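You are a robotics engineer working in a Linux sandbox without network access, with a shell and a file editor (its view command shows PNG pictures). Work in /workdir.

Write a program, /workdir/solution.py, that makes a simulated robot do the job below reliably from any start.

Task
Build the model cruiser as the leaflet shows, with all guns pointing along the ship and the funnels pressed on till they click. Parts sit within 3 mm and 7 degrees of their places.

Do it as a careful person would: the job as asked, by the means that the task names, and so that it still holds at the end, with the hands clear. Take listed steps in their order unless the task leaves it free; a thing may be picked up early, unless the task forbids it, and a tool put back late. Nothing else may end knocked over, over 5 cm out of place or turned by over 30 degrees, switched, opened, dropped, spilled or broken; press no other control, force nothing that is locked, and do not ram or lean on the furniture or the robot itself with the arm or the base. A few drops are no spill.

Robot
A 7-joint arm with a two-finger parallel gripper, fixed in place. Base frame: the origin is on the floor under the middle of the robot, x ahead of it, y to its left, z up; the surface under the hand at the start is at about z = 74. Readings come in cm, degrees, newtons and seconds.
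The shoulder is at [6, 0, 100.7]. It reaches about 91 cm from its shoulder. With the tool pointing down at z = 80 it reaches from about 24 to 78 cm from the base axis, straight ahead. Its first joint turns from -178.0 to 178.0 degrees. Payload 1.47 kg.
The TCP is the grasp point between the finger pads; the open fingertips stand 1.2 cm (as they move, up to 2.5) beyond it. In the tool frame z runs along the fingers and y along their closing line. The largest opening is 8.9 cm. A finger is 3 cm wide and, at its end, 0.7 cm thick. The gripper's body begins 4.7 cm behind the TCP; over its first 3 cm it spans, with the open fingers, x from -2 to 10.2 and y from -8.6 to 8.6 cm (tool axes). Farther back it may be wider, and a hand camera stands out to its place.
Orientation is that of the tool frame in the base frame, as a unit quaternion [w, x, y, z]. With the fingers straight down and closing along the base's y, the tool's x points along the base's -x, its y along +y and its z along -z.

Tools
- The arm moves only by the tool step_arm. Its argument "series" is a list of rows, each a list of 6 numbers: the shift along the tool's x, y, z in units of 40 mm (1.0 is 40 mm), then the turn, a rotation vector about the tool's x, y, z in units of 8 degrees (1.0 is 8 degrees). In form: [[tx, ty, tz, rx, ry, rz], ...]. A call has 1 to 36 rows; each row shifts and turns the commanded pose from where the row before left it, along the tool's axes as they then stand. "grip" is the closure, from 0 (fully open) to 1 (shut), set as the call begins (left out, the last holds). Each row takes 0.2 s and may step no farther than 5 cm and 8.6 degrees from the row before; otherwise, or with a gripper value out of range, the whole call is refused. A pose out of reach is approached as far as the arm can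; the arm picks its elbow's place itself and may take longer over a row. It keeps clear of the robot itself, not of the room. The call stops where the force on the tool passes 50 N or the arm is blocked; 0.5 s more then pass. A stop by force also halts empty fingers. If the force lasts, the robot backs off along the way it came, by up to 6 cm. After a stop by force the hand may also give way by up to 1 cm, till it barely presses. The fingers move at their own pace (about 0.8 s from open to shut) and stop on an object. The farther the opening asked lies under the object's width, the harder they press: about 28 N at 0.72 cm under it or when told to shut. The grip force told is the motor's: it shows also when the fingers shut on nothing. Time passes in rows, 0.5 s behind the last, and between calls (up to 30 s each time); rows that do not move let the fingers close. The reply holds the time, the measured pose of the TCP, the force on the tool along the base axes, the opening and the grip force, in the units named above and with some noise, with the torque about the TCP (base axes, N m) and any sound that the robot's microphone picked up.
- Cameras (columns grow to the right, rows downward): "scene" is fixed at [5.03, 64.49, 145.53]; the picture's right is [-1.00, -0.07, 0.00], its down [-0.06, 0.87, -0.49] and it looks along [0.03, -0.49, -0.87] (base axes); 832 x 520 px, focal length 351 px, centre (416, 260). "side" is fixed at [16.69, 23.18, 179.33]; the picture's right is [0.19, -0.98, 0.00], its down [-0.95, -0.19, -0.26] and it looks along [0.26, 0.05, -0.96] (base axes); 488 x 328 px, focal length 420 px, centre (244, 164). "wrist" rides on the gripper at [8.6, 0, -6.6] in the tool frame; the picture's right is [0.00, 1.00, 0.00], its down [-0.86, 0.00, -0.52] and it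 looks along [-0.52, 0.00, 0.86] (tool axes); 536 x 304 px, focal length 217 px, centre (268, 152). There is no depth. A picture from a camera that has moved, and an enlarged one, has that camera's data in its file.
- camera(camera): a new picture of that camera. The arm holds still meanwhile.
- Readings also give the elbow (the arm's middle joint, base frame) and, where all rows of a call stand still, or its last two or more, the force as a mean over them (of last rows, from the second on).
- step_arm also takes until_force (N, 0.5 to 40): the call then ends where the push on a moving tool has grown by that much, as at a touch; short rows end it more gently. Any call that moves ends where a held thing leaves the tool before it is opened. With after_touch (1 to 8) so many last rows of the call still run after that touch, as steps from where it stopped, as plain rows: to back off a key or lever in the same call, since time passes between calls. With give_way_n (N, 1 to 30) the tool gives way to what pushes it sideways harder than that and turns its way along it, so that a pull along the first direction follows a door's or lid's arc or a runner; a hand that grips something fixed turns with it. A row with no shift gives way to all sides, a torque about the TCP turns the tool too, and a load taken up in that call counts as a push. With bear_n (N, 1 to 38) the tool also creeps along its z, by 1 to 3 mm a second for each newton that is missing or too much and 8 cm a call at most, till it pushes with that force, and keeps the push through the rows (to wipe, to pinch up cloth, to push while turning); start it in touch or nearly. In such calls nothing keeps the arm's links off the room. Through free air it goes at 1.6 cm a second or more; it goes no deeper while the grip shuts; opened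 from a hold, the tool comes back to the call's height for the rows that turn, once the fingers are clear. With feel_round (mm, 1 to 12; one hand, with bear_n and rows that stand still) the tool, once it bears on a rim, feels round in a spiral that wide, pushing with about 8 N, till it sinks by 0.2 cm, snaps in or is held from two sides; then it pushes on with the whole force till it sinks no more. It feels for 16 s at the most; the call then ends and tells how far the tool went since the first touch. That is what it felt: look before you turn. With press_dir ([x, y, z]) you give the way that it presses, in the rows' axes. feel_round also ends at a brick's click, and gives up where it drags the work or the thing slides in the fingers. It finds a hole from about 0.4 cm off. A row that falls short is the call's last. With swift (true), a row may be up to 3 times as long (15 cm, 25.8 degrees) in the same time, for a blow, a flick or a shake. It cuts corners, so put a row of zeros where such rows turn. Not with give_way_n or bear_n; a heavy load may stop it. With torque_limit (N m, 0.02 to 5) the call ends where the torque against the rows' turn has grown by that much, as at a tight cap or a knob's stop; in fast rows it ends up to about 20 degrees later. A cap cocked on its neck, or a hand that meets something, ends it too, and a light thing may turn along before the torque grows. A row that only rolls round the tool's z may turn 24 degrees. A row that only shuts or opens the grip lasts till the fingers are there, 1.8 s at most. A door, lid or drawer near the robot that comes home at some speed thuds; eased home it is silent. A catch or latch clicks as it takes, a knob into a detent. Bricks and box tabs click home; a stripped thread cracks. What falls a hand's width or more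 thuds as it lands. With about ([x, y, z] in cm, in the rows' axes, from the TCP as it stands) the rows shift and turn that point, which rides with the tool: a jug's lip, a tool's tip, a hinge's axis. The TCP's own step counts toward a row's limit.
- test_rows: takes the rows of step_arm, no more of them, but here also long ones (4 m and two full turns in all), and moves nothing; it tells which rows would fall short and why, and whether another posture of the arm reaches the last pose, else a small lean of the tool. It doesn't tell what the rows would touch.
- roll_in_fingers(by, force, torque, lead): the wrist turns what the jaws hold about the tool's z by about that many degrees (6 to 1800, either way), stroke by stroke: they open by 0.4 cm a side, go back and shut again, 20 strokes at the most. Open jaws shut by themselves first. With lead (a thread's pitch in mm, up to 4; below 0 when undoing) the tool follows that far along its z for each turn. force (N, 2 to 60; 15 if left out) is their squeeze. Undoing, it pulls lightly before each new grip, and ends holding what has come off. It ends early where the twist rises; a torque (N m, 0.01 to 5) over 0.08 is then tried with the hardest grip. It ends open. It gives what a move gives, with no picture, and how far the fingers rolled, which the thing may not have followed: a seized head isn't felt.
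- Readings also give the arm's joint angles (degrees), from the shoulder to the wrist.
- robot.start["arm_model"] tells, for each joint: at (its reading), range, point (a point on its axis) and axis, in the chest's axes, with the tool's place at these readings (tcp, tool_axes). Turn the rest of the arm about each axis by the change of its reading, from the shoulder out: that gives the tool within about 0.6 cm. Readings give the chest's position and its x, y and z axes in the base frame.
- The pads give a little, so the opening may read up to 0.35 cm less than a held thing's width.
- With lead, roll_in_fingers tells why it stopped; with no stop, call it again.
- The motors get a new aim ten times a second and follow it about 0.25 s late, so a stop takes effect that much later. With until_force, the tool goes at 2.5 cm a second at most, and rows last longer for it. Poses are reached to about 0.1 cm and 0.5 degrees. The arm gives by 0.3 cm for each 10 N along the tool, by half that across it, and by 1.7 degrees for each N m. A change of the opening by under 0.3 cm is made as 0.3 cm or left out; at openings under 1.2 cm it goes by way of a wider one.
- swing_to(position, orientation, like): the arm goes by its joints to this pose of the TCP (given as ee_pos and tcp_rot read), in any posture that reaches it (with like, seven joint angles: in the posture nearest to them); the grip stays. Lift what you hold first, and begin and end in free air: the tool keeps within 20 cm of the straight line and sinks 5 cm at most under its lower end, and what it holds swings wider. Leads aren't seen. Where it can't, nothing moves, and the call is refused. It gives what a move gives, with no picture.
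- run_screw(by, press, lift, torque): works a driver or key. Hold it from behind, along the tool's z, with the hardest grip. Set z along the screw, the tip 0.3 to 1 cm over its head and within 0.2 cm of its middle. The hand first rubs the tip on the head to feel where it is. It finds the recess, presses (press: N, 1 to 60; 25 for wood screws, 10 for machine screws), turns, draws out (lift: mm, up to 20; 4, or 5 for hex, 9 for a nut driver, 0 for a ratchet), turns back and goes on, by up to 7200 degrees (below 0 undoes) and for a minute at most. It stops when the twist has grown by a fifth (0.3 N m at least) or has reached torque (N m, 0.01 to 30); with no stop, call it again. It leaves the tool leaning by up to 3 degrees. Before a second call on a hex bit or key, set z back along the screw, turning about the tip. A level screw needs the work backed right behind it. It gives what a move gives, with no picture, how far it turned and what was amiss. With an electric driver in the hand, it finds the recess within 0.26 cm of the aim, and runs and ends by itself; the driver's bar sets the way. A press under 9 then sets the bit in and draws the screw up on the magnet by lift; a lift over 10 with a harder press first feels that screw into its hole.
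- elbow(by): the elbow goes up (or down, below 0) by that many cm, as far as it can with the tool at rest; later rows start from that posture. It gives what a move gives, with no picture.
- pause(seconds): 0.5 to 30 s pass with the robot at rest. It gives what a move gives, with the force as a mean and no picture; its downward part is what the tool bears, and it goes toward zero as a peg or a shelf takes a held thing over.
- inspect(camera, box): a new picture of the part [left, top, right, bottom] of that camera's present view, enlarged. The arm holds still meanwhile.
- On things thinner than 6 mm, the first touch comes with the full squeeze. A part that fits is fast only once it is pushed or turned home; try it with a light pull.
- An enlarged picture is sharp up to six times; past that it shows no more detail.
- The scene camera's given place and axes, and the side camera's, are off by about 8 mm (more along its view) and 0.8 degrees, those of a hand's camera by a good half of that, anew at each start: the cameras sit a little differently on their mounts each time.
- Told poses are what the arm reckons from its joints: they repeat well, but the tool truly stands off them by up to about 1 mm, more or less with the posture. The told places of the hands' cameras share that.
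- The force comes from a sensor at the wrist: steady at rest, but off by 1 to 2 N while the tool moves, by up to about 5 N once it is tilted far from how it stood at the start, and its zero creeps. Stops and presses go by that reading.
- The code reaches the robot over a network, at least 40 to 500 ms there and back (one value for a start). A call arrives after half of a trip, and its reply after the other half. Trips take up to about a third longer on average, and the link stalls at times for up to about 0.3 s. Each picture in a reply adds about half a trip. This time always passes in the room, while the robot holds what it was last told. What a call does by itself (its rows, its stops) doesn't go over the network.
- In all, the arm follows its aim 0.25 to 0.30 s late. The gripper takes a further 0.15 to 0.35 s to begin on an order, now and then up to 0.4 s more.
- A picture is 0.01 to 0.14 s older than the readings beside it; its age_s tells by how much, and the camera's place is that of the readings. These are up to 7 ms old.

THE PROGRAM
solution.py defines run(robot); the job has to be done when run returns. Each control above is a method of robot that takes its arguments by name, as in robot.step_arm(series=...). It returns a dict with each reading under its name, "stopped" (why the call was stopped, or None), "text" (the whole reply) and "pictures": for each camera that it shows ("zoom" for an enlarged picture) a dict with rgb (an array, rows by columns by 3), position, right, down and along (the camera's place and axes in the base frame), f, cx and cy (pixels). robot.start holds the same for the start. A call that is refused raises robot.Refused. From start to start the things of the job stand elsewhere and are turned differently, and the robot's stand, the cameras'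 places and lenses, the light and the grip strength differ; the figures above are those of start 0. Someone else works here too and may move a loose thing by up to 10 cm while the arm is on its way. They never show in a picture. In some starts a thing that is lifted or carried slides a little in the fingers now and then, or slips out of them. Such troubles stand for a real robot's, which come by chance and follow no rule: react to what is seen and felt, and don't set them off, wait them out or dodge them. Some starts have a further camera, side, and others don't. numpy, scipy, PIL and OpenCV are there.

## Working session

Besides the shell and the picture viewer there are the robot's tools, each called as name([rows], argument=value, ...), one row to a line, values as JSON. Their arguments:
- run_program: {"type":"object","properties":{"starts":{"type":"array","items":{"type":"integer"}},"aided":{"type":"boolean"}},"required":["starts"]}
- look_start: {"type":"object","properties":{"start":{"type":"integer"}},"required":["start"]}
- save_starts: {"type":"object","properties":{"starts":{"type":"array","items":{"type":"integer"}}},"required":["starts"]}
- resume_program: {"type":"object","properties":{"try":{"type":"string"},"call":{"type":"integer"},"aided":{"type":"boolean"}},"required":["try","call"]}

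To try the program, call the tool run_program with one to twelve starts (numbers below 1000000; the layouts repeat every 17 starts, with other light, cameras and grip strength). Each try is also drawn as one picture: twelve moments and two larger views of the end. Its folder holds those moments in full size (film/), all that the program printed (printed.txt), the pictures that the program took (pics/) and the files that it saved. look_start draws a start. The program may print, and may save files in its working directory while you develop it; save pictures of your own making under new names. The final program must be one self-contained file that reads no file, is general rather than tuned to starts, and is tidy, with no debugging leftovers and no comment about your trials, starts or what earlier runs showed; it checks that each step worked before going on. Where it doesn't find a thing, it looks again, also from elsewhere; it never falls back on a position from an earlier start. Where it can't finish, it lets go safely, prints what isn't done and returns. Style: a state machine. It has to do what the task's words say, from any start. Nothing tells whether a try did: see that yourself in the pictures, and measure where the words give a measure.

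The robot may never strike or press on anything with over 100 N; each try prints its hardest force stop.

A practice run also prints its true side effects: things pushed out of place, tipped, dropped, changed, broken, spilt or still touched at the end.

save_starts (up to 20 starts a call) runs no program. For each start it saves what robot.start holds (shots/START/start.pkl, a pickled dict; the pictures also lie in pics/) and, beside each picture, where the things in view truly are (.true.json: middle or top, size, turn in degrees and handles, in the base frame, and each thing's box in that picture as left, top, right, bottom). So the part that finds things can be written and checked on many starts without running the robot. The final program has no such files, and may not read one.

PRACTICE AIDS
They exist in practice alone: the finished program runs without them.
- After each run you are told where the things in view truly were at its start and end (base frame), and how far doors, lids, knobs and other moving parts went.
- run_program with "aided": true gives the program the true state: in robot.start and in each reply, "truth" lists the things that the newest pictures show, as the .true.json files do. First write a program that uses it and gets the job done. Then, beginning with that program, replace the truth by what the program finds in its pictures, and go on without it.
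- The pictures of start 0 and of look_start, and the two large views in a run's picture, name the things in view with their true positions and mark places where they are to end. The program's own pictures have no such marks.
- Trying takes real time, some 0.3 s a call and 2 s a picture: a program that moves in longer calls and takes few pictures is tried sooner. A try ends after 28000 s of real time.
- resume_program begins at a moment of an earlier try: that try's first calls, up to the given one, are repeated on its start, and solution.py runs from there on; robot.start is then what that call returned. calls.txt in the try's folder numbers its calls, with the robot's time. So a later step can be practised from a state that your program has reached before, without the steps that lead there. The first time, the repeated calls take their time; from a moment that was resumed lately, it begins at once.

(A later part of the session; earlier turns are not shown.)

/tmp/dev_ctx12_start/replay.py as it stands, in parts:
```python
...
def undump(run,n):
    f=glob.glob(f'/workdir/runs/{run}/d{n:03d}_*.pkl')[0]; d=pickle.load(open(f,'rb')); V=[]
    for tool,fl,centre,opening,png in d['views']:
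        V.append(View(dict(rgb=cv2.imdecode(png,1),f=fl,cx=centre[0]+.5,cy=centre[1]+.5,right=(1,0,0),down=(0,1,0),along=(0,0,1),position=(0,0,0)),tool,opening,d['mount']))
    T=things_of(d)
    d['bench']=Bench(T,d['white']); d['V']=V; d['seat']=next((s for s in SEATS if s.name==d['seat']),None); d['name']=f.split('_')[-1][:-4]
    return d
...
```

```bash
cd /workdir; dev/st 042; echo; dev/tl 042_start126 | cut -c1-220 | head -60
```

```text
== 042_start121 cpu  105.3 The cruiser is built.
PLAN small turret cost 10.5 [43.67 73.6 74.8 ] False seen 0.827 0.929
MISSED [ 0.02 -0.01 -0.06]
search c161 d14
GONE lifeboat [61.43 25.28 74.74]
IN SEAT? port lifeboat 0.0 0.0 [0. 0. 0. 0. 0. 0. 0.]
PLAN twin turret cost 8.5 [80.09 22.82 74.91] False seen 0.807 0.867
== 042_start122 cpu   99.8 The cruiser is built.
PLAN funnel cost 3.3 [55.8 57.19 75.25] False seen 0.573 0.883
PLAN funnel cost 8.4 [54.31 29.51 75.28] False seen 0.748 0.929
== 042_start123 cpu  107.0 The cruiser is built.
   landings 2
== 042_start124 cpu  174.8 Not done: aft mast; aft lookout tub
search c40 d1
search c72 d3
search c105 d5
search c138 d7
search c173 d9
PLAN funnel cost 6.2 [52.22 60.53 75.15] False seen 0.193 0.319
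search c213 d11
search c216 d12
search c226 d13
search c261 d15
search c294 d17
PLAN funnel cost 12.8 [52.18 65.85 75.23] False seen 0.633 0.905
SLID funnel [-0.41 -0.04 0.44 0. -3.57 -0.22]
NO PLAN aft mast 0
search c746 d73
IN SEAT? aft mast 0.0 0.0 [0. 0. 0. 0. 0. 0. 0.]
search c767 d75
IN SEAT? aft mast 0.159 0.332 [ 0.03 0.06 -0.02 -0.89 0.28 0.13 -0. ]
search c800 d77
IN SEAT? aft mast 0.209 0.389 [ 0.04 0.04 -0.01 -0.06 1.09 -0.05 -0.01]
search c833 d79
IN SEAT? aft mast 0.273 0.467 [-0.03 -0.04 0. -0.09 -0.08 -0.02 0. ]
NO PLAN aft mast 0
search c862 d81
IN SEAT? aft mast 0.0 0.0 [0. 0. 0. 0. 0. 0. 0.]
search c871 d82
IN SEAT? aft mast 0.159 0.296 [ 0.14 -0.09 0.01 -0.06 1.13 0.03 -0.01]
search c904 d84
IN SEAT? aft mast 0.213 0.386 [ 0. -0.02 -0. -0.63 1.04 0.05 -0. ]
search c939 d86
IN SEAT? aft mast 0.33 0.445 [ 0.01 0.02 0. 0.21 -0.04 -0.04 -0.01]
NO PLAN aft mast 0
search c970 d88
IN SEAT? aft mast 0.0 0.0 [0. 0. 0. 0. 0. 0. 0.]
search c979 d89
IN SEAT? aft mast 0.173 0.322 [ 0.1 -0.03 -0.01 -0.84 0.7 -0.03 -0. ]
search c1014 d91
IN SEAT? aft mast 0.199 0.386 [ 0.03 0.04 -0. -0.11 0.91 0.06 -0. ]
search c1047 d93
IN SEAT? aft mast 0.347 0.484 [-0.04 -0.02 -0. 0.27 -0.23 -0.18 -0. ]
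GIVEN UP aft mast
   landings 2
== 042_start125 cpu  128.3 The cruiser is built.
PLAN deckhouse cost 4.1 [43.71 45.09 75.36] False seen 0.838 0.862
SLID funnel [ 0.05 -0.01 -0.2 -0.02 -2.7 0.05]
   landings 8
== 042_start126 cpu  153.0 Not done: aft twin turret
PLAN funnel cost 4.5 [53.28 61.72 75.21] False seen 0.658 0.921
search c50 d1
search c229 d23
IN SEAT? aft twin turret 0.0 0.0 [0. 0. 0. 0. 0. 0. 0.]
search c239 d24
IN SEAT? aft twin turret 0.0 0.0 [0. 0. 0. 0. 0. 0. 0.]
search c249 d25
IN SEAT? aft twin turret 0.0 0.0 [0. 0. 0. 0. 0. 0. 0.]
search c259 d26
IN SEAT? aft twin turret 0.0 0.0 [0. 0. 0. 0. 0. 0. 0.]
search c269 d27
IN SEAT? aft twin turret 0.0 0.0 [0. 0. 0. 0. 0. 0. 0.]
search c279 d28
IN SEAT? aft twin turret 0.0 0.0 [0. 0. 0. 0. 0. 0. 0.]
search c289 d29
IN SEAT? aft twin turret 0.0 0.0 [0. 0. 0. 0. 0. 0. 0.]
search c299 d30
IN SEAT? aft twin turret 0.0 0.0 [0. 0. 0. 0. 0. 0. 0.]
search c309 d31
IN SEAT? aft twin turret 0.0 0.0 [0. 0. 0. 0. 0. 0. 0.]
search c319 d32
IN SEAT? aft twin turret 0.0 0.0 [0. 0. 0. 0. 0. 0. 0.]
search c329 d33
IN SEAT? aft twin turret 0.0 0.0 [0. 0. 0. 0. 0. 0. 0.]
search c339 d34
IN SEAT? aft twin turret 0.0 0.0 [0. 0. 0. 0. 0. 0. 0.]
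search c349 d35
IN SEAT? aft twin turret 0.0 0.0 [0. 0. 0. 0. 0. 0. 0.]
search c359 d36
IN SEAT? aft twin turret 0.0 0.0 [0. 0. 0. 0. 0. 0. 0.]
search c369 d37
IN SEAT? aft twin turret 0.0 0.0 [0. 0. 0. 0. 0. 0. 0.]
search c379 d38
IN SEAT? aft twin turret 0.0 0.0 [0. 0. 0. 0. 0. 0. 0.]
GIVEN UP aft twin turret
PLAN lookout tub cost 0.6 [61.28 26.43 74.67] True seen 0.685 0.925 OK* check BAD OK* check BAD OK*
== 042_start127 cpu  111.4 The cruiser is built.
SLID twin turret [-0.32 0.09 -0.19 -0.5 0.12 2.46]
SLID twin turret [-0.03 -0.16 0.05 -3.47 -0.42 13.77]
== 042_start128 cpu  100.0 The cruiser is built.
search c45 d1
IN SEAT? fore small turret, port 0.0 0.0 [0. 0. 0. 0. 0. 0. 0.]
== 042_start129 cpu  114.3 The cruiser is built.
   landings 9
== 042_start130 cpu  116.2 The cruiser is built.
PLAN twin turret cost 5.3 [37.28 74.87 74.87] False seen 0.793 0.809
search c52 d1
MISSED [-0.07 0.02 0.05]
search c190 d17
GONE lifeboat [37.74 32.38 74.72]
IN SEAT? starboard lifeboat 0.0 0.0 [0. 0. 0. 0. 0. 0. 0.]
PLAN funnel cost 8.1 [27.18 53.05 75.25] False seen 0.719 0.813
PLAN funnel cost 8.4 [50.22 26.41 75.22] False seen 0.773 0.882
== 042_start131 cpu  104.4 The cruiser is built.
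PLAN funnel cost 3.6 [62.86 43.39 75.15] False seen 0.719 0.938
search c53 d1
SLID twin turret [ 0.26 0.11 0.01 0.01 -1.43 10. ]
PLAN deckhouse cost 11.3 [46.12 32.12 75.4 ] False seen 0.708 0.798
SLID funnel [ 0.07 0. 0.3 -0.04 2.98 0.02]
   landings 2
== 042_start132 cpu   94.6 The cruiser is built.

PLAN funnel cost 4.5 [53.28 61.72 75.21] False seen 0.658 0.921
search c50 d1
PLAN small turret cost 0.2 [54.33 27.06 74.8 ] True seen 0.713 0.788 check ok
PLAN small turret cost 1.8 [40.26 33.25 74.8 ] True seen 0.663 0.782 check ok
PLAN small turret cost 0.2 [31.64 54.23 74.79] True seen 0.709 0.787 check ok
PLAN small turret cost 1.7 [36.04 29.26 74.78] True seen 0.629 0.728 check ok
PLAN lifeboat cost 0.4 [34.9 41.26 74.77] True seen 0.727 0.849 check ok
PLAN lifeboat cost 2.0 [27.48 31.48 74.68] True seen 0.66 0.881 check ok
PLAN twin turret cost 0.7 [23.67 40.62 74.88] True seen 0.68 0.793 check ok
PLAN twin turret cost 0.6 [56.12 12.09 74.91] True seen 0.342 0.378
search c229 d23
IN SEAT? aft twin turret 0.0 0.0 [0. 0. 0. 0. 0. 0. 0.]
PLAN twin turret cost 0.6 [56.13 12.06 74.92] True seen 0.34 0.377
search c239 d24
IN SEAT? aft twin turret 0.0 0.0 [0. 0. 0. 0. 0. 0. 0.]
PLAN twin turret cost 0.6 [56.08 12.07 74.92] True seen 0.336 0.375
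search c249 d25
IN SEAT? aft twin turret 0.0 0.0 [0. 0. 0. 0. 0. 0. 0.]
PLAN twin turret cost 0.6 [56.08 12.09 74.91] True seen 0.335 0.373
search c259 d26
IN SEAT? aft twin turret 0.0 0.0 [0. 0. 0. 0. 0. 0. 0.]
PLAN twin turret cost 0.7 [56.13 12.11 74.92] True seen 0.345 0.379
search c269 d27
IN SEAT? aft twin turret 0.0 0.0 [0. 0. 0. 0. 0. 0. 0.]
PLAN twin turret cost 0.6 [56.09 12.05 74.92] True seen 0.334 0.369
search c279 d28
IN SEAT? aft twin turret 0.0 0.0 [0. 0. 0. 0. 0. 0. 0.]
PLAN twin turret cost 0.6 [56.11 12.05 74.92] True seen 0.341 0.377
search c289 d29
IN SEAT? aft twin turret 0.0 0.0 [0. 0. 0. 0. 0. 0. 0.]
PLAN twin turret cost 0.6 [56.09 12.07 74.91] True seen 0.338 0.374
search c299 d30
IN SEAT? aft twin turret 0.0 0.0 [0. 0. 0. 0. 0. 0. 0.]
PLAN twin turret cost 0.6 [56.13 12.05 74.91] True seen 0.339 0.375
search c309 d31
IN SEAT? aft twin turret 0.0 0.0 [0. 0. 0. 0. 0. 0. 0.]
PLAN twin turret cost 0.6 [56.13 12.02 74.91] True seen 0.349 0.385
search c319 d32
IN SEAT? aft twin turret 0.0 0.0 [0. 0. 0. 0. 0. 0. 0.]
PLAN twin turret cost 0.6 [56.15 12.07 74.91] True seen 0.341 0.378
search c329 d33
IN SEAT? aft twin turret 0.0 0.0 [0. 0. 0. 0. 0. 0. 0.]
PLAN twin turret cost 0.6 [56.1 12.05 74.91] True seen 0.339 0.373
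search c339 d34
IN SEAT? aft twin turret 0.0 0.0 [0. 0. 0. 0. 0. 0. 0.]
PLAN twin turret cost 0.7 [56.08 12.1 74.92] True seen 0.341 0.378
search c349 d35
IN SEAT? aft twin turret 0.0 0.0 [0. 0. 0. 0. 0. 0. 0.]
PLAN twin turret cost 0.6 [56.1 12.02 74.92] True seen 0.349 0.384
search c359 d36
IN SEAT? aft twin turret 0.0 0.0 [0. 0. 0. 0. 0. 0. 0.]
PLAN twin turret cost 0.7 [56.1 12.07 74.91] True seen 0.344 0.384
search c369 d37
IN SEAT? aft twin turret 0.0 0.0 [0. 0. 0. 0. 0. 0. 0.]
PLAN twin turret cost 0.6 [56.12 12.04 74.92] True seen 0.331 0.369
search c379 d38
IN SEAT? aft twin turret 0.0 0.0 [0. 0. 0. 0. 0. 0. 0.]
GIVEN UP aft twin turret
PLAN deckhouse cost 7.0 [45.93 39.53 75.41] True seen 0.574 0.728 check ok check ok check ok check ok check ok check ok check ok check ok check ok
PLAN bridge cost 0.2 [12.04 50.22 75.05] True seen 0.665 0.91 check ok
```

```bash
cd /workdir; dev/tl 042_start124 | cut -c1-220 | sed -n 1,90p
```

```text
search c40 d1
search c72 d3
search c105 d5
search c138 d7
search c173 d9
PLAN funnel cost 6.2 [52.22 60.53 75.15] False seen 0.193 0.319
search c213 d11
search c216 d12
search c226 d13
search c261 d15
search c294 d17
PLAN small turret cost 0.2 [32.61 46.11 74.75] True seen 0.675 0.778 check ok
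PLAN small turret cost 1.8 [45.58 23.2 74.86] True seen 0.684 0.848 check ok
PLAN small turret cost 0.6 [37.24 27.9 74.77] True seen 0.737 0.836 check ok
PLAN small turret cost 2.6 [26.77 68. 74.8 ] True seen 0.766 0.852 check ok
PLAN lifeboat cost 0.5 [53.29 9.94 74.82] True seen 0.749 0.881 check ok
PLAN lifeboat cost 1.6 [19.37 43.51 74.59] True seen 0.779 0.907 check ok
PLAN twin turret cost 0.7 [30.05 36.56 74.76] True seen 0.713 0.842 check ok
PLAN twin turret cost 5.3 [35.44 78.58 74.92] True seen 0.798 0.907 check ok check ok check ok check ok check ok check ok check ok check ok check ok
PLAN deckhouse cost 1.3 [43.81 35.86 75.4 ] True seen 0.73 0.869 check ok check ok check ok check ok check ok check ok check ok check ok check ok check ok
PLAN bridge cost 0.1 [25.59 56.11 74.96] True seen 0.676 0.884 check ok
PLAN wheelhouse cost 0.8 [32.11 54.48 74.74] True seen 0.643 0.915 check ok
PLAN funnel cost 8.8 [59.81 24.54 75.29] True seen 0.646 0.765 check ok
PLAN funnel cost 10.2 [62.83 19.71 75.22] True seen 0.761 0.834 check ok
PLAN funnel cost 12.8 [52.18 65.85 75.23] False seen 0.633 0.905
PLAN funnel cost 5.9 [33.12 41.94 75.24] True seen 0.741 0.789
SLID funnel [-0.41 -0.04 0.44 0. -3.57 -0.22]
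PLAN mast cost 0.5 [72.56 25.25 80.72] True seen 0.746 0.872 check ok
NO PLAN aft mast 0
search c746 d73
IN SEAT? aft mast 0.0 0.0 [0. 0. 0. 0. 0. 0. 0.]
search c767 d75
IN SEAT? aft mast 0.159 0.332 [ 0.03 0.06 -0.02 -0.89 0.28 0.13 -0. ]
search c800 d77
IN SEAT? aft mast 0.209 0.389 [ 0.04 0.04 -0.01 -0.06 1.09 -0.05 -0.01]
search c833 d79
IN SEAT? aft mast 0.273 0.467 [-0.03 -0.04 0. -0.09 -0.08 -0.02 0. ]
NO PLAN aft mast 0
search c862 d81
IN SEAT? aft mast 0.0 0.0 [0. 0. 0. 0. 0. 0. 0.]
search c871 d82
IN SEAT? aft mast 0.159 0.296 [ 0.14 -0.09 0.01 -0.06 1.13 0.03 -0.01]
search c904 d84
IN SEAT? aft mast 0.213 0.386 [ 0. -0.02 -0. -0.63 1.04 0.05 -0. ]
search c939 d86
IN SEAT? aft mast 0.33 0.445 [ 0.01 0.02 0. 0.21 -0.04 -0.04 -0.01]
NO PLAN aft mast 0
search c970 d88
IN SEAT? aft mast 0.0 0.0 [0. 0. 0. 0. 0. 0. 0.]
search c979 d89
IN SEAT? aft mast 0.173 0.322 [ 0.1 -0.03 -0.01 -0.84 0.7 -0.03 -0. ]
search c1014 d91
IN SEAT? aft mast 0.199 0.386 [ 0.03 0.04 -0. -0.11 0.91 0.06 -0. ]
search c1047 d93
IN SEAT? aft mast 0.347 0.484 [-0.04 -0.02 -0. 0.27 -0.23 -0.18 -0. ]
GIVEN UP aft mast
PLAN lookout tub cost 0.6 [16.23 47.95 74.58] True seen 0.839 0.929 check ok check ok check ok check ok check ok check ok check ok check ok check ok check ok check ok check ok check ok check ok check ok check ok check ok
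57
```

```bash
cd /workdir; cat dev/vis.py; sed -n 1,80p dev/survey.py
```

```text
# ---------------------------------------------------------------- seeing

class View:
    """A picture with its camera's pose as told and as corrected; for the hand's camera also the hand's state."""

    def __init__(self, picture, tool=None, opening=None, mount=np.eye(4)):
        u, _, v = np.linalg.svd(np.c_[picture['right'], picture['down'], picture['along']])
        self.told = pose(picture['position'], u @ v) if tool is None else tool @ CAMERA
        self.tool, self.opening = tool, opening
        self.raw = np.asarray(picture['rgb'])  #DEV
        self.f = float(picture['f'])
        self.centre = np.array([picture['cx'], picture['cy']], float) - 0.5
        self.image = cv2.GaussianBlur(np.asarray(picture['rgb'], np.float32), (0, 0), 0.7)
        self.size = np.array(self.image.shape[1::-1])
        self.remount(mount)

    def remount(self, mount):
        self.camera = self.told @ mount
        self.fingers = [] if self.opening is None else [(hand(self.opening, False), inv(CAMERA @ mount))]

    def pixels(self, points):
        """Where points of the camera's frame show."""
        return self.centre + self.f * points[..., :2] / np.maximum(points[..., 2:], 0.5)

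    def holds(self, pixels, margin=2.0):
        return ((pixels >= margin) & (pixels <= self.size - 1 - margin)).all(-1)

    def shows(self, points, margin=2.0):
        points = apply(inv(self.camera), points)
        return self.holds(self.pixels(points), margin) & (points[..., 2] > 2)

    def colours(self, pixels):
        pixels = np.asarray(pixels, np.float32)
        grid = pixels.reshape(len(pixels), -1, 2)
        found = cv2.remap(self.image, grid, None, cv2.INTER_LINEAR, borderMode=cv2.BORDER_REPLICATE)
        return found.reshape(pixels.shape[:-1] + (3,))

    def edges_across(self, pixels, normals, reach, keep=3):
        """The offsets and the strengths (0 to 1) of the clearest edges along each normal."""
        steps = np.arange(-reach - 2, reach + 3)
        sideways = normals[:, ::-1] * (1, -1)
        grid = (pixels[:, None, None] + steps[:, None, None] * normals[:, None, None]
                + np.array([-2.0, 0.0, 2.0])[:, None] * sideways[:, None, None])
        profile = self.colours(grid).mean(2)
        slope = np.linalg.norm(profile[:, 2:] - profile[:, :-2], axis=2)
        left, middle, right = slope[:, :-2], slope[:, 1:-1], slope[:, 2:]
        contrast = middle / (5.0 + 0.07 * profile[:, 2:-2].mean(2))
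        contrast[(middle < left) | (middle <= right)] = 0
        places = steps[2:-2] + (0.5 * (left - right) / np.minimum(left - 2 * middle + right, -1e-6)).clip(-1, 1)
        best = np.argsort(-contrast, axis=1)[:, :keep]
        contrast = np.take_along_axis(contrast, best, 1)
        return np.take_along_axis(places, best, 1), contrast ** 3 / (1 + contrast ** 3)

    def sighting(self, shape, place, others=()):
        back = inv(self.camera)
        return Sighting(self, shape, back @ place, self.fingers + [(t.shape, back @ t.place) for t in others])

    def unhidden(self, things):
        """A mask of the pixels that neither the hand nor these things take up."""
        mask = np.ones(self.image.shape[:2], np.uint8)
        for shape, place in self.fingers + [(t.shape, inv(self.camera) @ t.place) for t in things]:
            for corners in (apply(place, solid.corners) for solid in shape.solids):
                if corners[:, 2].min() > 0.5:
                    cv2.fillConvexPoly(mask, cv2.convexHull(self.pixels(corners).round().astype(np.int32)), 0)
        return mask

    def paints(self, thing, others=()):
        """(paint, colour, area in pixels, how far it faces upward) for each patch of a thing that is in sight."""
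        shape, sighting = thing.shape, self.sighting(thing.shape, thing.place, others)
        points, faces = (np.concatenate([patch[k] for patch in shape.patches]) for k in (1, 2))
        which = np.repeat(np.arange(len(shape.patches)), [len(patch.points) for patch in shape.patches])
        eye, seen = inv(sighting.place)[:3, 3], apply(sighting.place, points)
        areas = (faces * unit(eye - points)).sum(1)
        keep = areas > 0.25 * np.linalg.norm(faces, axis=1)
        keep[keep] = ~shape.hides(eye, points[keep]) & sighting.unblocked(seen[keep])
        colours, areas = self.colours(self.pixels(seen)) + 4, areas * (self.f / seen[:, 2]) ** 2
        found = [(patch.paint, keep & (which == k)) for k, patch in enumerate(shape.patches)]
        upward = unit(faces) @ thing.place[2, :3]
        return [(paint, np.median(colours[own], axis=0), areas[own].sum(), np.median(upward[own]))
                for paint, own in found if areas[own].sum() > 8]


class Sighting:
    """A shape in a view, with its pose in the camera's frame.

    blockers are the shapes, with such poses, that may hide it; swell is by how much blur makes it look fatter.
    """

    def __init__(self, view, shape, place, blockers=(), swell=0.0):
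        self.view, self.shape, self.place, self.blockers, self.swell = view, shape, place, blockers, swell

    def points(self, index):
        return apply(self.place, self.shape.points[index] + self.swell * self.shape.outward[index])

    def unblocked(self, points):
        """Which points of the camera's frame are in the picture, with no blocker before them."""
        keep = self.view.holds(self.view.pixels(points), 3) & (points[:, 2] > 2)
        for shape, place in self.blockers:
            back = inv(place)
            if keep.any():
                keep[keep] = ~shape.hides(back[:3, 3], apply(back, points[keep]))
        return keep

    def pixels(self, index):
        return self.view.pixels(self.points(index))

    def samples(self):
        """The edge points in sight: indices, pixels, normals, lengths (px) and pixels per cm."""
        index = self.shape.visible(inv(self.place)[:3, 3])
        index = index[self.unblocked(apply(self.place, self.shape.points[index]))]
        points = self.points(index)
        pixels = self.view.pixels(points)
        run = (self.view.pixels(points + 0.01 * self.shape.tangents[index] @ self.place[:3, :3].T) - pixels) / 0.01
        lengths = np.linalg.norm(run, axis=1) * self.shape.lengths[index]
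        return index, pixels, unit(run)[:, ::-1] * (1, -1), lengths, self.view.f / points[:, 2]


class Fit:
    """Values that bring the edges of shapes onto those in the pictures.

    model(values) gives the sightings; spread is how far each value is expected to lie from 0;
    reaches are the distances (cm) within which edges are looked for, round by round.
    Of the length (cm) of the edges that are in sight, the share match is found in the pictures.
    """

    def __init__(self, model, spread, reaches):
        self.spread, self.values = np.asarray(spread, float), np.zeros(len(spread))
        self.match = self.length = 0.0
        for reach in reaches:
            self.improve(model, reach)

    def improve(self, model, reach):
        sightings = model(self.values)
        moved = [model(self.values + 1e-3 * e) for e in np.eye(len(self.values))]
        rows = []
        for k, sighting in enumerate(sightings):
            index, pixels, normals, lengths, scale = sighting.samples()
            if len(index):
                slopes = np.stack([((m[k].pixels(index) - pixels) * normals).sum(1) / 1e-3 for m in moved], 1)
                span = int(np.clip(reach * np.median(scale), 3, 60))
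                offsets, strengths = sighting.view.edges_across(pixels, normals, span, 3 if span < 12 else 5)
                pad = ((0, 0), (0, 5 - offsets.shape[1]))
                rows.append((slopes, np.pad(offsets, pad), np.pad(strengths, pad), lengths, scale,
                             np.full(len(index), span)))
        if not rows:
            self.match = self.length = 0.0
            return
        slopes, offsets, strengths, lengths, scale, span = map(np.concatenate, zip(*rows))
        noise = np.hypot(0.6, 0.012 * scale)
        step = np.zeros(len(self.values))
        for share in (0.6, 0.6, 0.5, 0.4, 0.3, 0.3, 0.2, 0.2):
            width = np.maximum(share * span, noise)
            left = offsets - (slopes @ step)[:, None]
            odds = strengths * np.exp(-0.5 * (left / width[:, None]) ** 2)
            odds /= odds.sum(1, keepdims=True) + 0.25
            weight = lengths / (15.0 * noise * width)
            normal = (slopes * (weight * odds.sum(1))[:, None]).T @ slopes + np.diag(self.spread ** -2)
            pull = slopes.T @ (weight * (odds * offsets).sum(1)) - self.values / self.spread ** 2
            step = np.linalg.solve(normal, pull)
        self.values = self.values + step
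        left = offsets - (slopes @ step)[:, None]
        found = (strengths * np.exp(-0.5 * (left / (1.6 * noise[:, None])) ** 2)).max(1)
        self.length = float((lengths / scale).sum())
        self.match = float((found * lengths / scale).sum() / self.length)


def surest_fit(model, spread, reaches):
    """The better of two fits: one that looks far for its edges, and one that trusts where it starts."""
    far, near = Fit(model, spread, reaches), Fit(model, spread, reaches[len(reaches) // 2:] + reaches[-1:])
    return far if far.match > near.match else near


class Finder:
    """Looks for shapes in a view by the directions of their edges, on level planes over a region."""

    LAYER = 0.4

    def __init__(self, view, frame, low, high, scale, known=()):
        self.view, self.frame, self.low, self.scale = view, frame, np.array(low, float), scale
        self.size = [fft.next_fast_len(int(n)) for n in (np.array(high) - low)[::-1] * scale]
        self.grid = self.low + np.moveaxis(np.indices(self.size)[::-1], 0, -1) / scale
        self.mask = cv2.erode(view.unhidden(known), np.ones((5, 5), np.uint8), borderValue=0)
        self.fields = {}

    def field(self, layer):
        """The spectrum of the edges' doubled angles on one plane."""
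        if layer not in self.fields:
            plane = np.dstack([self.grid, np.full(self.size, layer * self.LAYER)])
            points = apply(inv(self.view.camera) @ self.frame, plane)
            pixels = self.view.pixels(points).astype(np.float32)
            usable = (cv2.remap(self.mask, pixels, None, cv2.INTER_NEAREST) > 0) & (points[..., 2] > 2)
            depth = np.median(points[usable][:, 2]) if usable.any() else 1e3
            picture = cv2.GaussianBlur(self.view.image, (0, 0), max(0.3, 0.4 * self.view.f / depth / self.scale))
            level = np.sqrt(cv2.remap(picture, pixels, None, cv2.INTER_LINEAR, borderMode=cv2.BORDER_REPLICATE))
            down, across = np.gradient(level, axis=(0, 1))
            real, imaginary, energy = (cv2.GaussianBlur(a.sum(2), (0, 0), 0.7) for a in
                                       (across ** 2 - down ** 2, 2 * across * down, across ** 2 + down ** 2))
            field = (real + 1j * imaginary) / (energy + 0.25) * usable
            self.fields[layer] = fft.fft2(field.astype(np.complex64))
        return self.fields[layer]

    def best(self, shape, rest, yaws, count, within=np.inf):
        """The best (score, pose) for a shape that has the pose rest, turned by one of the yaws."""
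        index = shape.visible(apply(inv(rest), (0, 0, 1e4)))
        points, run = apply(rest, shape.points[index]), shape.tangents[index] @ rest[:3, :3].T
        weights = -(run[:, 0] + 1j * run[:, 1]) ** 2 * shape.lengths[index]
        weights /= np.abs(weights).sum()
        layers = np.round(points[:, 2] / self.LAYER).astype(int)
        used = [k for k in set(layers) if np.abs(weights[layers == k]).sum() > 0.06]
        layers = np.array(used)[np.abs(layers[:, None] - used).argmin(1)]
        top, top_yaw = np.zeros(self.size, np.float32), np.zeros(self.size)
        for yaw in yaws:
            spin = np.exp(1j * yaw * DEG)
            spots = (points[:, 0] + 1j * points[:, 1]) * spin * self.scale
            cells = np.round([spots.imag, spots.real]).astype(int) % np.array(self.size)[:, None]
            spectrum = 0
            for layer in used:
                template = np.zeros(self.size, np.complex64)
                np.add.at(template, tuple(cells[:, layers == layer]), weights[layers == layer] * spin ** 2)
                spectrum = spectrum + self.field(layer) * fft.fft2(template).conj()
            score = fft.ifft2(spectrum).real
            top_yaw[score > top] = yaw
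            top = np.maximum(top, score)
        top[np.linalg.norm(self.grid, axis=2) > within] = 0
        peaks = np.argwhere((top == ndimage.maximum_filter(top, int(1.5 * self.scale) | 1)) & (top > 0.08))
        peaks = sorted(map(tuple, peaks), key=lambda cell: -top[cell])[:count]
        return [(float(top[cell]), self.frame @ flat(*self.grid[cell], 0, top_yaw[cell]) @ rest) for cell in peaks]


# ---------------------------------------------------------------- finding things

WORK_AREA = np.array([(-42.0, -38.0), (46.0, 20.0)])  # about the hull, in its axes
TOPS = {HULL: 0.0, DECKHOUSE: 2.19, HOLDER: 2.5}  # the heights of the tops that a falling part may land on
CLEARLY = 0.42  # the least score of a fit that counts as the thing being there

ON_TABLE = play(0.3, 0.06, 0.3, 5.0)
IN_HOLDER = play(0.2, 0.05, 2.0, 0.1)
ANYHOW = play(0.4, 0.3, 8.0, 8.0)
LEVEL = play(1.0, 0.01, 0.01, 2.0)
FINE = (0.5, 0.3, 0.18, 0.1, 0.06)  # the reaches of a fit in a near view


def is_there(fit):
    return max(fit.score, 0.75 * fit.match) > CLEARLY


def evidence(fit):
    """How much speaks for a fit: of two that agree with the pictures, the one that explains more of them."""
    return (fit.score - 0.3) * math.sqrt(fit.length)


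def on_table(hull):
    return flat(*hull.place[:2, 3], TABLE, heading(hull.place[:, 0]))


def find_hull(view):
    """(score, pose) of what looks most like the hull, anywhere before the robot."""
    finder = Finder(view, np.eye(4), (-30, -105), (120, 105), 2.0)
    return max(finder.best(HULL.shape, pose((0, 0, TABLE + DECK)), range(0, 360, 3), 1), default=(0.0, None),
               key=lambda found: found[0])


def calibrate(hull, views):
    """The hull's pose and the camera's true seat on the hand, from views of the hull from all round; or None."""
    def misfit(values, scatter):
        place, mount = hull.place @ flat(*values[:4]), nudge(values[4:])
        errors = [(Sighting(view, hull.shape, inv(view.told @ mount) @ place).pixels(index) - pixels).ravel()
                  / math.sqrt(len(index)) for view, index, pixels in singly]
        return np.concatenate(errors + [scatter * values / (1, 1, 0.1, 1, 0.4, 0.4, 0.5, 0.4, 0.4, 0.4)])

    singly = []
    for view in views:
        finder = Finder(view, on_table(hull), (-32, -10), (32, 10), 4.0)
        hits = finder.best(HULL.shape, pose((0, 0, DECK)), (-1.5, 0, 1.5), 1, 3.0)
        fit = Bench().fit(Thing(HULL, hits[0][1] if hits else hull.place), [view], play(0.5, 0.7, 0.7, 1), FINE)
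        if fit.match > 0.6:
            singly.append((view, *view.sighting(hull.shape, fit.place).samples()[:2]))
    solution = optimize.least_squares(misfit, np.zeros(10), args=[0.25])
    solution = optimize.least_squares(misfit, solution.x, args=[math.sqrt(2 * solution.cost / max(len(singly), 1))])
    log('calibrate', len(singly), solution.cost, solution.x)  #DEV
    if len(singly) < len(views) - 2 or solution.cost > 5 * len(singly):
        return None
    return hull.place @ flat(*solution.x[:4]), nudge(solution.x[4:])


def straight_rim(mask, places):
    """The ends of the longest straight piece among the first marked cells of a mask's columns."""
    mask = ndimage.binary_opening(mask, np.ones((2, 4)))
    columns = np.flatnonzero(mask.sum(0) > 3)
    points = places[mask.argmax(0)[columns], columns]
    best = points[:0]
    for a, b in itertools.combinations(points[::3], 2):
        if np.linalg.norm(b - a) > 6:
            close = points[np.abs((points - a) @ (unit(b - a)[::-1] * (1, -1))) < 0.5]
            best = close if len(close) > len(best) else best
    if len(best) < 20:
        return None
    middle = best.mean(0)
    along = np.linalg.svd(best - middle)[2][0]
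    return middle + np.outer((best[[0, -1]] - middle) @ along, along)


def find_surroundings(view, hull):
    """Obstacles for the leaflet behind the hull and the other kit beside it, and the green mat's free places."""
    def colour_on_hull(points):
        return np.median(view.colours(view.pixels(apply(inv(view.camera) @ hull.place, points))), axis=0) + 1

    frame, obstacles = on_table(hull), []
    places = np.stack(np.meshgrid(np.arange(-50, 70, 0.5), np.arange(-42, 40, 0.5), 0.0), -1)[:, :, 0]
```

```bash
cd /workdir; grep -n "SEEN 0.342" -A1 runs/042_start126/log.txt; grep -n "SEEN 0.342" -A22 runs/042_start126/log.txt | grep -v "   \. " | cut -c1-160 | head -14; cat dev/replay.py dev/dv.py; grep -n "cand" runs/042_start124/log.txt | grep -i "mast" | head -24 | cut -c1-140; head -12 runs/042_start124/log.txt | cut -c1-150
```

```text
490:  69.7 SEEN 0.342 0.378 [ 0.02 -0.02  0.03 -0.14  0.08 -1.19 -0.  ]
491-  69.7    kept 30
490:  69.7 SEEN 0.342 0.378 [ 0.02 -0.02  0.03 -0.14  0.08 -1.19 -0.  ]
491-  69.7    kept 30
494-  69.7 STATE SEARCH aft twin turret 229
497-  69.8    dump 23
498-  69.8 IN SEAT? aft twin turret 0.0 0.0 [0. 0. 0. 0. 0. 0. 0.]
499-  70.1   cand twin turret 0.446 0.486 0.852 [56.13 12.06 74.92] [0. 0. 1.]
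500-  70.1    found
501-  70.1   cand twin turret 0.198 0.287 -0.57 [42.51 11.82 74.91] [-0.  0.  1.]
502-  70.1   cand twin turret 0.184 0.265 -0.696 [44.55 10.96 74.91] [-0.  0.  1.]
503-  70.1   cand twin turret 0.177 0.242 -0.757 [41.47 14.2  74.91] [-0. -0.  1.]
504-  70.1 SEARCHED []
505-  70.1 STATE CHOOSE aft twin turret 232
506-  70.3 PLAN twin turret cost 0.6 w 3.0/3.9 lean 0 0 str 42.4 61.2 tw -20 77 tilt 0.0 pad [0.  0.  2.8] at [56.13 12.06 74.92] True
507-  70.3 STATE APPROACH aft twin turret 232
exec(open('/workdir/dev/offsurvey.py').read())
_load('arm','plan','job')
src=open('/workdir/dev/debug.py').read(); exec(src[src.index('def sound'):])
def keep(*a): pass
def dump(*a): pass
BYNAME={k.name:k for k in KINDS+(HULL,)}
def undump(run,n):
    f=glob.glob(f'/workdir/runs/{run}/d{n:03d}_*.pkl')[0]; d=pickle.load(open(f,'rb')); V=[]
    for tool,fl,centre,opening,png in d['views']:
        V.append(View(dict(rgb=cv2.imdecode(png,1),f=fl,cx=centre[0]+.5,cy=centre[1]+.5,right=(1,0,0),down=(0,1,0),along=(0,0,1),position=(0,0,0)),tool,opening,d['mount']))
    T=things_of(d)
    d['bench']=Bench(T,d['white']); d['V']=V; d['seat']=next((s for s in SEATS if s.name==d['seat']),None); d['name']=f.split('_')[-1][:-4]
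    return d
def dumps(run):
    for f in sorted(glob.glob(f'/workdir/runs/{run}/d*.pkl')):
        yield int(f.split('/')[-1][1:4]), f.split('_')[-1][:-4]
import sys
exec(open('/workdir/dev/replay.py').read())
run=sys.argv[1]; ims=[]
for n in sys.argv[2:]:
    d=undump(run,int(n))
    for v in d['V'][:2]:
        im=v.raw[:,:,::-1].copy(); cv2.putText(im,n,(4,16),0,.55,(0,0,255),2); ims.append(im)
while len(ims)%2: ims.append(np.zeros_like(ims[0]))
cv2.imwrite('/workdir/v/m.png',np.vstack([np.hstack(ims[i:i+2]) for i in range(0,len(ims),2)]))
39:   5.7   cand mast holder 0.301 0.329 0.006 [60.33  9.   75.25] [0. 0. 1.]
40:   5.7   cand mast holder 0.267 0.282 -0.265 [59.56  8.22 75.25] [ 0. -0.  1.]
41:   5.7   cand mast holder 0.246 0.283 -0.572 [70.37 19.01 75.25] [0. 0. 1.]
42:   5.7   cand mast holder 0.237 0.276 -0.705 [67.85 16.5  75.26] [0. 0. 1.]
110:  25.4   cand mast holder 0.646 0.882 3.698 [73.71 27.34 75.53] [-0.   -0.02  1.  ]
112:  25.4   cand mast holder 0.645 0.881 3.687 [73.71 27.34 75.53] [-0.   -0.02  1.  ]
113:  25.4   cand mast holder 0.418 0.615 1.28 [41.   38.19 77.08] [-0.02  0.01  1.  ]
114:  25.4   cand mast holder 0.388 0.595 1.113 [38.79 40.24 77.27] [0.03 0.04 1.  ]
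115:  25.4   cand mast holder 0.448 0.494 1.06 [46.85 12.95 76.25] [-0.87 -0.02  0.49]
116:  25.4   cand mast holder 0.388 0.54 0.862 [44.51 34.89 77.16] [-0.01  0.03  1.  ]
117:  25.4   cand mast holder 0.359 0.611 0.724 [40.06 39.06 77.21] [-0.03 -0.04  1.  ]
118:  25.4   cand mast holder 0.343 0.57 0.537 [38.95 40.14 76.93] [-0.02  0.02  1.  ]
119:  25.4   cand mast holder 0.339 0.608 0.483 [40.07 39.06 77.19] [-0.03 -0.04  1.  ]
120:  25.4   cand mast holder 0.32 0.527 0.25 [47.79 32.06 77.44] [ 0.19 -0.02  0.98]
121:  25.4   cand mast holder 0.282 0.394 -0.238 [50.16 31.82 78.57] [-0.41  0.21  0.89]
122:  25.4   cand mast holder 0.269 0.544 -0.361 [40.99 38.22 76.94] [0.03 0.01 1.  ]
123:  25.4   cand mast holder 0.265 0.45 -0.445 [49.25 31.62 77.04] [ 0.19 -0.02  0.98]
124:  25.4   cand mast holder 0.262 0.363 -0.486 [44.58 36.37 77.74] [-0.2  -0.07  0.98]
125:  25.4   cand mast holder 0.26 0.352 -0.492 [39.38 40.78 77.63] [0.15 0.07 0.99]
126:  25.4   cand mast holder 0.248 0.377 -0.621 [44.68 36.5  78.8 ] [ 0.78 -0.11  0.62]
127:  25.4   cand mast holder 0.24 0.407 -0.632 [39.38 40.95 76.96] [-0.06 -0.03  1.  ]
128:  25.4   cand mast holder 0.226 0.535 -0.858 [44.81 34.65 76.95] [-0.04  0.02  1.  ]
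129:  25.4   cand mast holder 0.227 0.571 -0.887 [47.99 31.67 76.94] [0.04 0.01 1.  ]
130:  25.4   cand mast holder 0.137 0.307 -1.241 [47.27 12.88 75.18] [0.26 0.02 0.96]
   0.4    . [ 41.67  -7.81 106.46] w 8.87 0.1 F [0. 0. 0.] j [-91. -48.  52. 120.  36.  94. 132.]  
   0.4 STATE FIND_HULL  0
   1.6    . [ 47.01  -8.94 106.48] w 8.87 0.1 F [-0.1 -0.1 -0.2] j [-90. -30.  61. 112.  26.  85.  97.]  
   1.6    . [ 47.04  -8.94 106.48] w 8.87 0.0 F [ 0.   0.3 -0.1] j [-12. -11.  -0. 113.   0.  78. 120.]  
   1.6    . [ 48.82  45.88 110.7 ] w 8.87 0.0 F [0.2 0.2 0. ] j [ 22.  16.  30.  83. -10.  64.   6.]  
   1.6    . [ 48.84  45.89 110.7 ] w 8.87 0.0 F [0.1 0.2 0.2] j [47. 14.  0. 83. -0. 63.  0.]  
   1.6    . [ 48.84  45.89 110.71] w 8.87 0.0 F [0.4 0.3 0.3] j [47. 14.  0. 83. -0. 63.  0.]  
   2.0 STATE SURVEY  6
   2.1    . [ 34.67  60.17 105.85] w 8.87 0.0 F [-0.1 -0.2  0.4] j [ 62.  23.   6.  78. -10.  60.  22.]  
   2.1    . [ 34.66  60.18 105.81] w 8.87 0.0 F [-0.1  0.   0.4] j [ 62.  23.   6.  78. -10.  60.  22.]  
   2.1    . [ 20.18  46.41 105.84] w 8.87 0.1 F [0.1 0.  0.1] j [ 67. -12.  10. 120. -12.  56.  42.]  
   2.1    . [ 20.25  46.43 105.84] w 8.87 0.1 F [ 0.   0.2 -0.2] j [ 66. -12.  10. 120. -12.  56.  42.]  
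```

```bash
cd /workdir; cat dev/bench.py | sed -n 1,120p; python3 - <<'E'
import cv2,numpy as np,glob
a=cv2.imread('runs/042_start126/k030_pick.jpg')
exec(open('dev/replay.py').read())
d=undump('042_start126',23); b=d['V'][0].raw[:,:,::-1]
d=undump('042_start124',3); ims=[a,b]+[v.raw[:,:,::-1] for v in d['V']]
while len(ims)%2: ims.append(np.zeros_like(ims[0]))
cv2.imwrite('/workdir/v/m.png',np.vstack([np.hstack(ims[i:i+2]) for i in range(0,len(ims),2)]))
E
sed -n 30,135p runs/042_start124/log.txt | grep -v "   \. " | grep -B1 "found\|SEARCHED" | cut -c1-140
```

```text
# ---------------------------------------------------------------- the bench

SWELL = 0.015  # how much fatter or thinner than they are things may look
ROOM, SWING = 1.5, 2.4  # kept round the hand on its way: empty, and with a part that may slide in it


def play(sideways, up, tilt, twist):
    """How far a thing may be off its supposed pose, in cm and degrees, as the spread of a fit."""
    return sideways, sideways, up, tilt, tilt, twist


class Thing:
    """Something on the table; a part that has been put in its place knows its seat."""

    def __init__(self, kind, place):
        self.kind, self.shape, self.place, self.seat = kind, kind.shape, place, None
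        self.may_wait = False  # whether it is known that it need not be fetched before its turn
        self.shoved = False  # whether it has been moved out of another part's way

    @property
    def middle(self):
        return apply(self.place, self.shape.middle)


def obstacle(place, *solids):
    return Thing(Kind('obstacle', Shape(solids)), place)


class Bench:
    """The things as they were last seen, and the room that they leave for the arm."""

    def __init__(self, things=(), white=None, shunned=()):
        self.things, self.white = list(things), white
        self.shunned = shunned  # (kind, the hand's orientation on it) of the grasps that have not worked

    def without(self, *things):
        return Bench((t for t in self.things if t not in things), self.white, self.shunned)

    def plus(self, *things):
        return Bench(self.things + list(things), self.white, self.shunned)

    def of_kind(self, kind):
        return [t for t in self.things if t.kind is kind]

    @property
    def hull(self):
        return self.of_kind(HULL)[0]

    def gap(self, shape, place, within):
        """The distance of a placed shape from the nearest thing, as far as it is under within."""
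        local = apply(inv(place), np.reshape([t.middle for t in self.things], (-1, 3)))
        radii = [t.shape.radius for t in self.things]
        apart = np.linalg.norm(local - local.clip(shape.low, shape.high), axis=1) - radii
        for k in np.argsort(apart):
            if within <= 0 or apart[k] > within:
                break
            within = gap_between(shape, place, self.things[k].shape, self.things[k].place, within)
        return within

    def bedding(self, thing):
        """The gap between a thing's edges and what is nearest to them; below 0 if it is sunk into something."""
        points = apply(thing.place, thing.shape.cloud)
        near = [t for t in self.things if t.kind.name != 'obstacle'
                and np.linalg.norm(t.middle - thing.middle) < t.shape.radius + thing.shape.radius + 2]
        return min([points[:, 2].min() - TABLE] + [t.shape.gap(apply(inv(t.place), points), 2.0) for t in near])

    def overlaps(self, thing):
        """Whether another loose part or a part of the ship already takes up this thing's room."""
        core = apply(thing.place, (thing.shape.cloud + thing.shape.middle) / 2)
        return any(t.shape.gap(apply(inv(t.place), core), 0.1) < -0.05 for t in self.things
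                   if t.kind.grips or t.kind is HOLDER and thing.kind is not MAST)

    def clearance(self, tool, opening, load=None, within=ROOM):
        """The least gap round the hand and its load (a shape and its pose in the hand); it may graze the table."""
        for shape, place in [(hand(opening), tool)] + ([(load[0], tool @ load[1])] if load else []):
            within = self.gap(shape, place, min(within, lowest(shape, place) - TABLE + 0.1))
        return within

    def arm_clear(self, tools):
        """Whether the wrist and the forearm keep off the table and all things, for each tool pose."""
        arm = Posture(tools)
        shares = np.linspace(0, 0.8, 7)[:, None, None]
        balls = np.concatenate([[arm.flange], arm.wrist + shares * (arm.elbow - arm.wrist)])
        lowest = balls[..., 2].min(0) - LINK_RADIUS
        clear = lowest > TABLE + 2
        for thing in self.things:
            if thing.middle[2] + thing.shape.radius > lowest.min():
                local = apply(inv(thing.place), balls.reshape(-1, 3))
                gaps = np.min([solid.gap(local) for solid in thing.shape.solids], 0)
                clear &= gaps.reshape(len(balls), -1).min(0) > LINK_RADIUS
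        return clear

    def route(self, start, goal, opening, load=None, rooms=(ROOM,)):
        """Tool poses from one polar pose to another: up, across with the first of the rooms to be had, and down."""
        def clear(way, margin):
            poses = [from_polar(values) for values in way]
            return not poses or (self.arm_clear(poses).all() and
                                 all(self.clearance(T, opening, load, margin) >= margin for T in poses))

        def rising_late(way, room):
            """The way kept down till it has to rise, so that a part that slips does not fall far."""
            height = start[2]
            for values in way[:-1]:
                lower = (np.r_[values[:2], z, values[3:]] for z in np.arange(height, values[2], 1.5))
                height = values[2] = next((low for low in lower if np.isfinite(Posture(from_polar(low)).strain[0])
                                           and clear([low], room)), values)[2]
            for k in reversed(range(len(way) - 1)):
                way[k][2] = max(way[k][2], way[k + 1][2] - 2.5)
            return way

        ends = [self.clearance(from_polar(end), opening, load) for end in (start, goal)]
        if ends[1] <= 0:
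            return None
        short = np.abs(goal - start) @ (1, 1, 0, 0.2, 0.2, 0.2) < 5
        rooms = [min(0.8 * min(ends), ROOM)] if short else rooms
        for room, lift in itertools.product(rooms, (0, 1.5, 3, 5, 7.5, 10, 13, 17, 22, 28)):
            for inward in [(0, 0)] + [(0, 8)] * bool(load and not short) + [(8, 8)] * (lift > 3):
                high = np.array([start, goal])
                high[:, 1], high[:, 2] = high[:, 1] - inward, max(start[2], goal[2]) + lift
                high = drawn_in(high)
   5.2   cand deckhouse 0.612 0.74 7.334 [43.81 35.86 75.4 ] [0.01 0.   1.  ]
   5.2    found
--
  10.1   cand bridge 0.647 0.78 3.962 [25.59 56.11 74.96] [-0. -0.  1.]
  10.1    found
  10.1   cand wheelhouse 0.732 0.815 3.883 [32.11 54.48 74.74] [-0. -0.  1.]
  10.1    found
  10.1   cand twin turret 0.684 0.766 3.295 [30.05 36.56 74.76] [ 0. -0.  1.]
  10.1    found
  10.1   cand lifeboat 0.739 0.882 3.0 [19.37 43.51 74.59] [-0.  0.  1.]
  10.1    found
  10.1   cand funnel 0.56 0.782 2.756 [59.81 24.54 75.29] [-1. -0.  0.]
  10.1    found
  10.1   cand funnel 0.657 0.744 2.695 [52.22 60.53 75.15] [-1.  0.  0.]
  10.1    found
  10.1   cand small turret 0.663 0.755 2.486 [37.24 27.9  74.77] [ 0. -0.  1.]
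  10.1    found
  10.1   cand small turret 0.706 0.808 2.435 [45.58 23.2  74.86] [ 0. -0.  1.]
  10.1    found
  10.1   cand small turret 0.653 0.755 2.344 [32.61 46.11 74.75] [-0.  0.  1.]
  10.1    found
  10.1   cand funnel 0.599 0.779 2.334 [62.83 19.71 75.22] [-1.  0.  0.]
  10.1    found
  10.1   cand twin turret 0.671 0.751 2.159 [35.44 78.58 74.92] [ 0. -0.  1.]
  10.1    found
  10.1   cand lookout tub 0.735 0.777 2.141 [49.35 17.76 74.69] [0. 0. 1.]
  10.1    found
  10.1   cand lifeboat 0.598 0.812 1.815 [53.29  9.94 74.82] [-0. -0.  1.]
  10.1    found
--
  10.1   cand lookout tub 0.728 0.786 1.664 [16.23 47.95 74.58] [0. 0. 1.]
  10.1    found
--
  10.1   cand small turret 0.624 0.709 1.379 [26.77 68.   74.8 ] [0. 0. 1.]
  10.1    found
--
  25.4   cand mast holder 0.646 0.882 3.698 [73.71 27.34 75.53] [-0.   -0.02  1.  ]
  25.4    found
--
  25.5   cand mast 0.51 0.777 0.563 [74.83 29.49 80.81] [-0.01  0.    1.  ]
  25.5    found
  25.5   cand mast 0.601 0.818 1.206 [72.56 25.25 80.72] [-0.01  0.01  1.  ]
  25.5    found
  25.5 SEARCHED []
```

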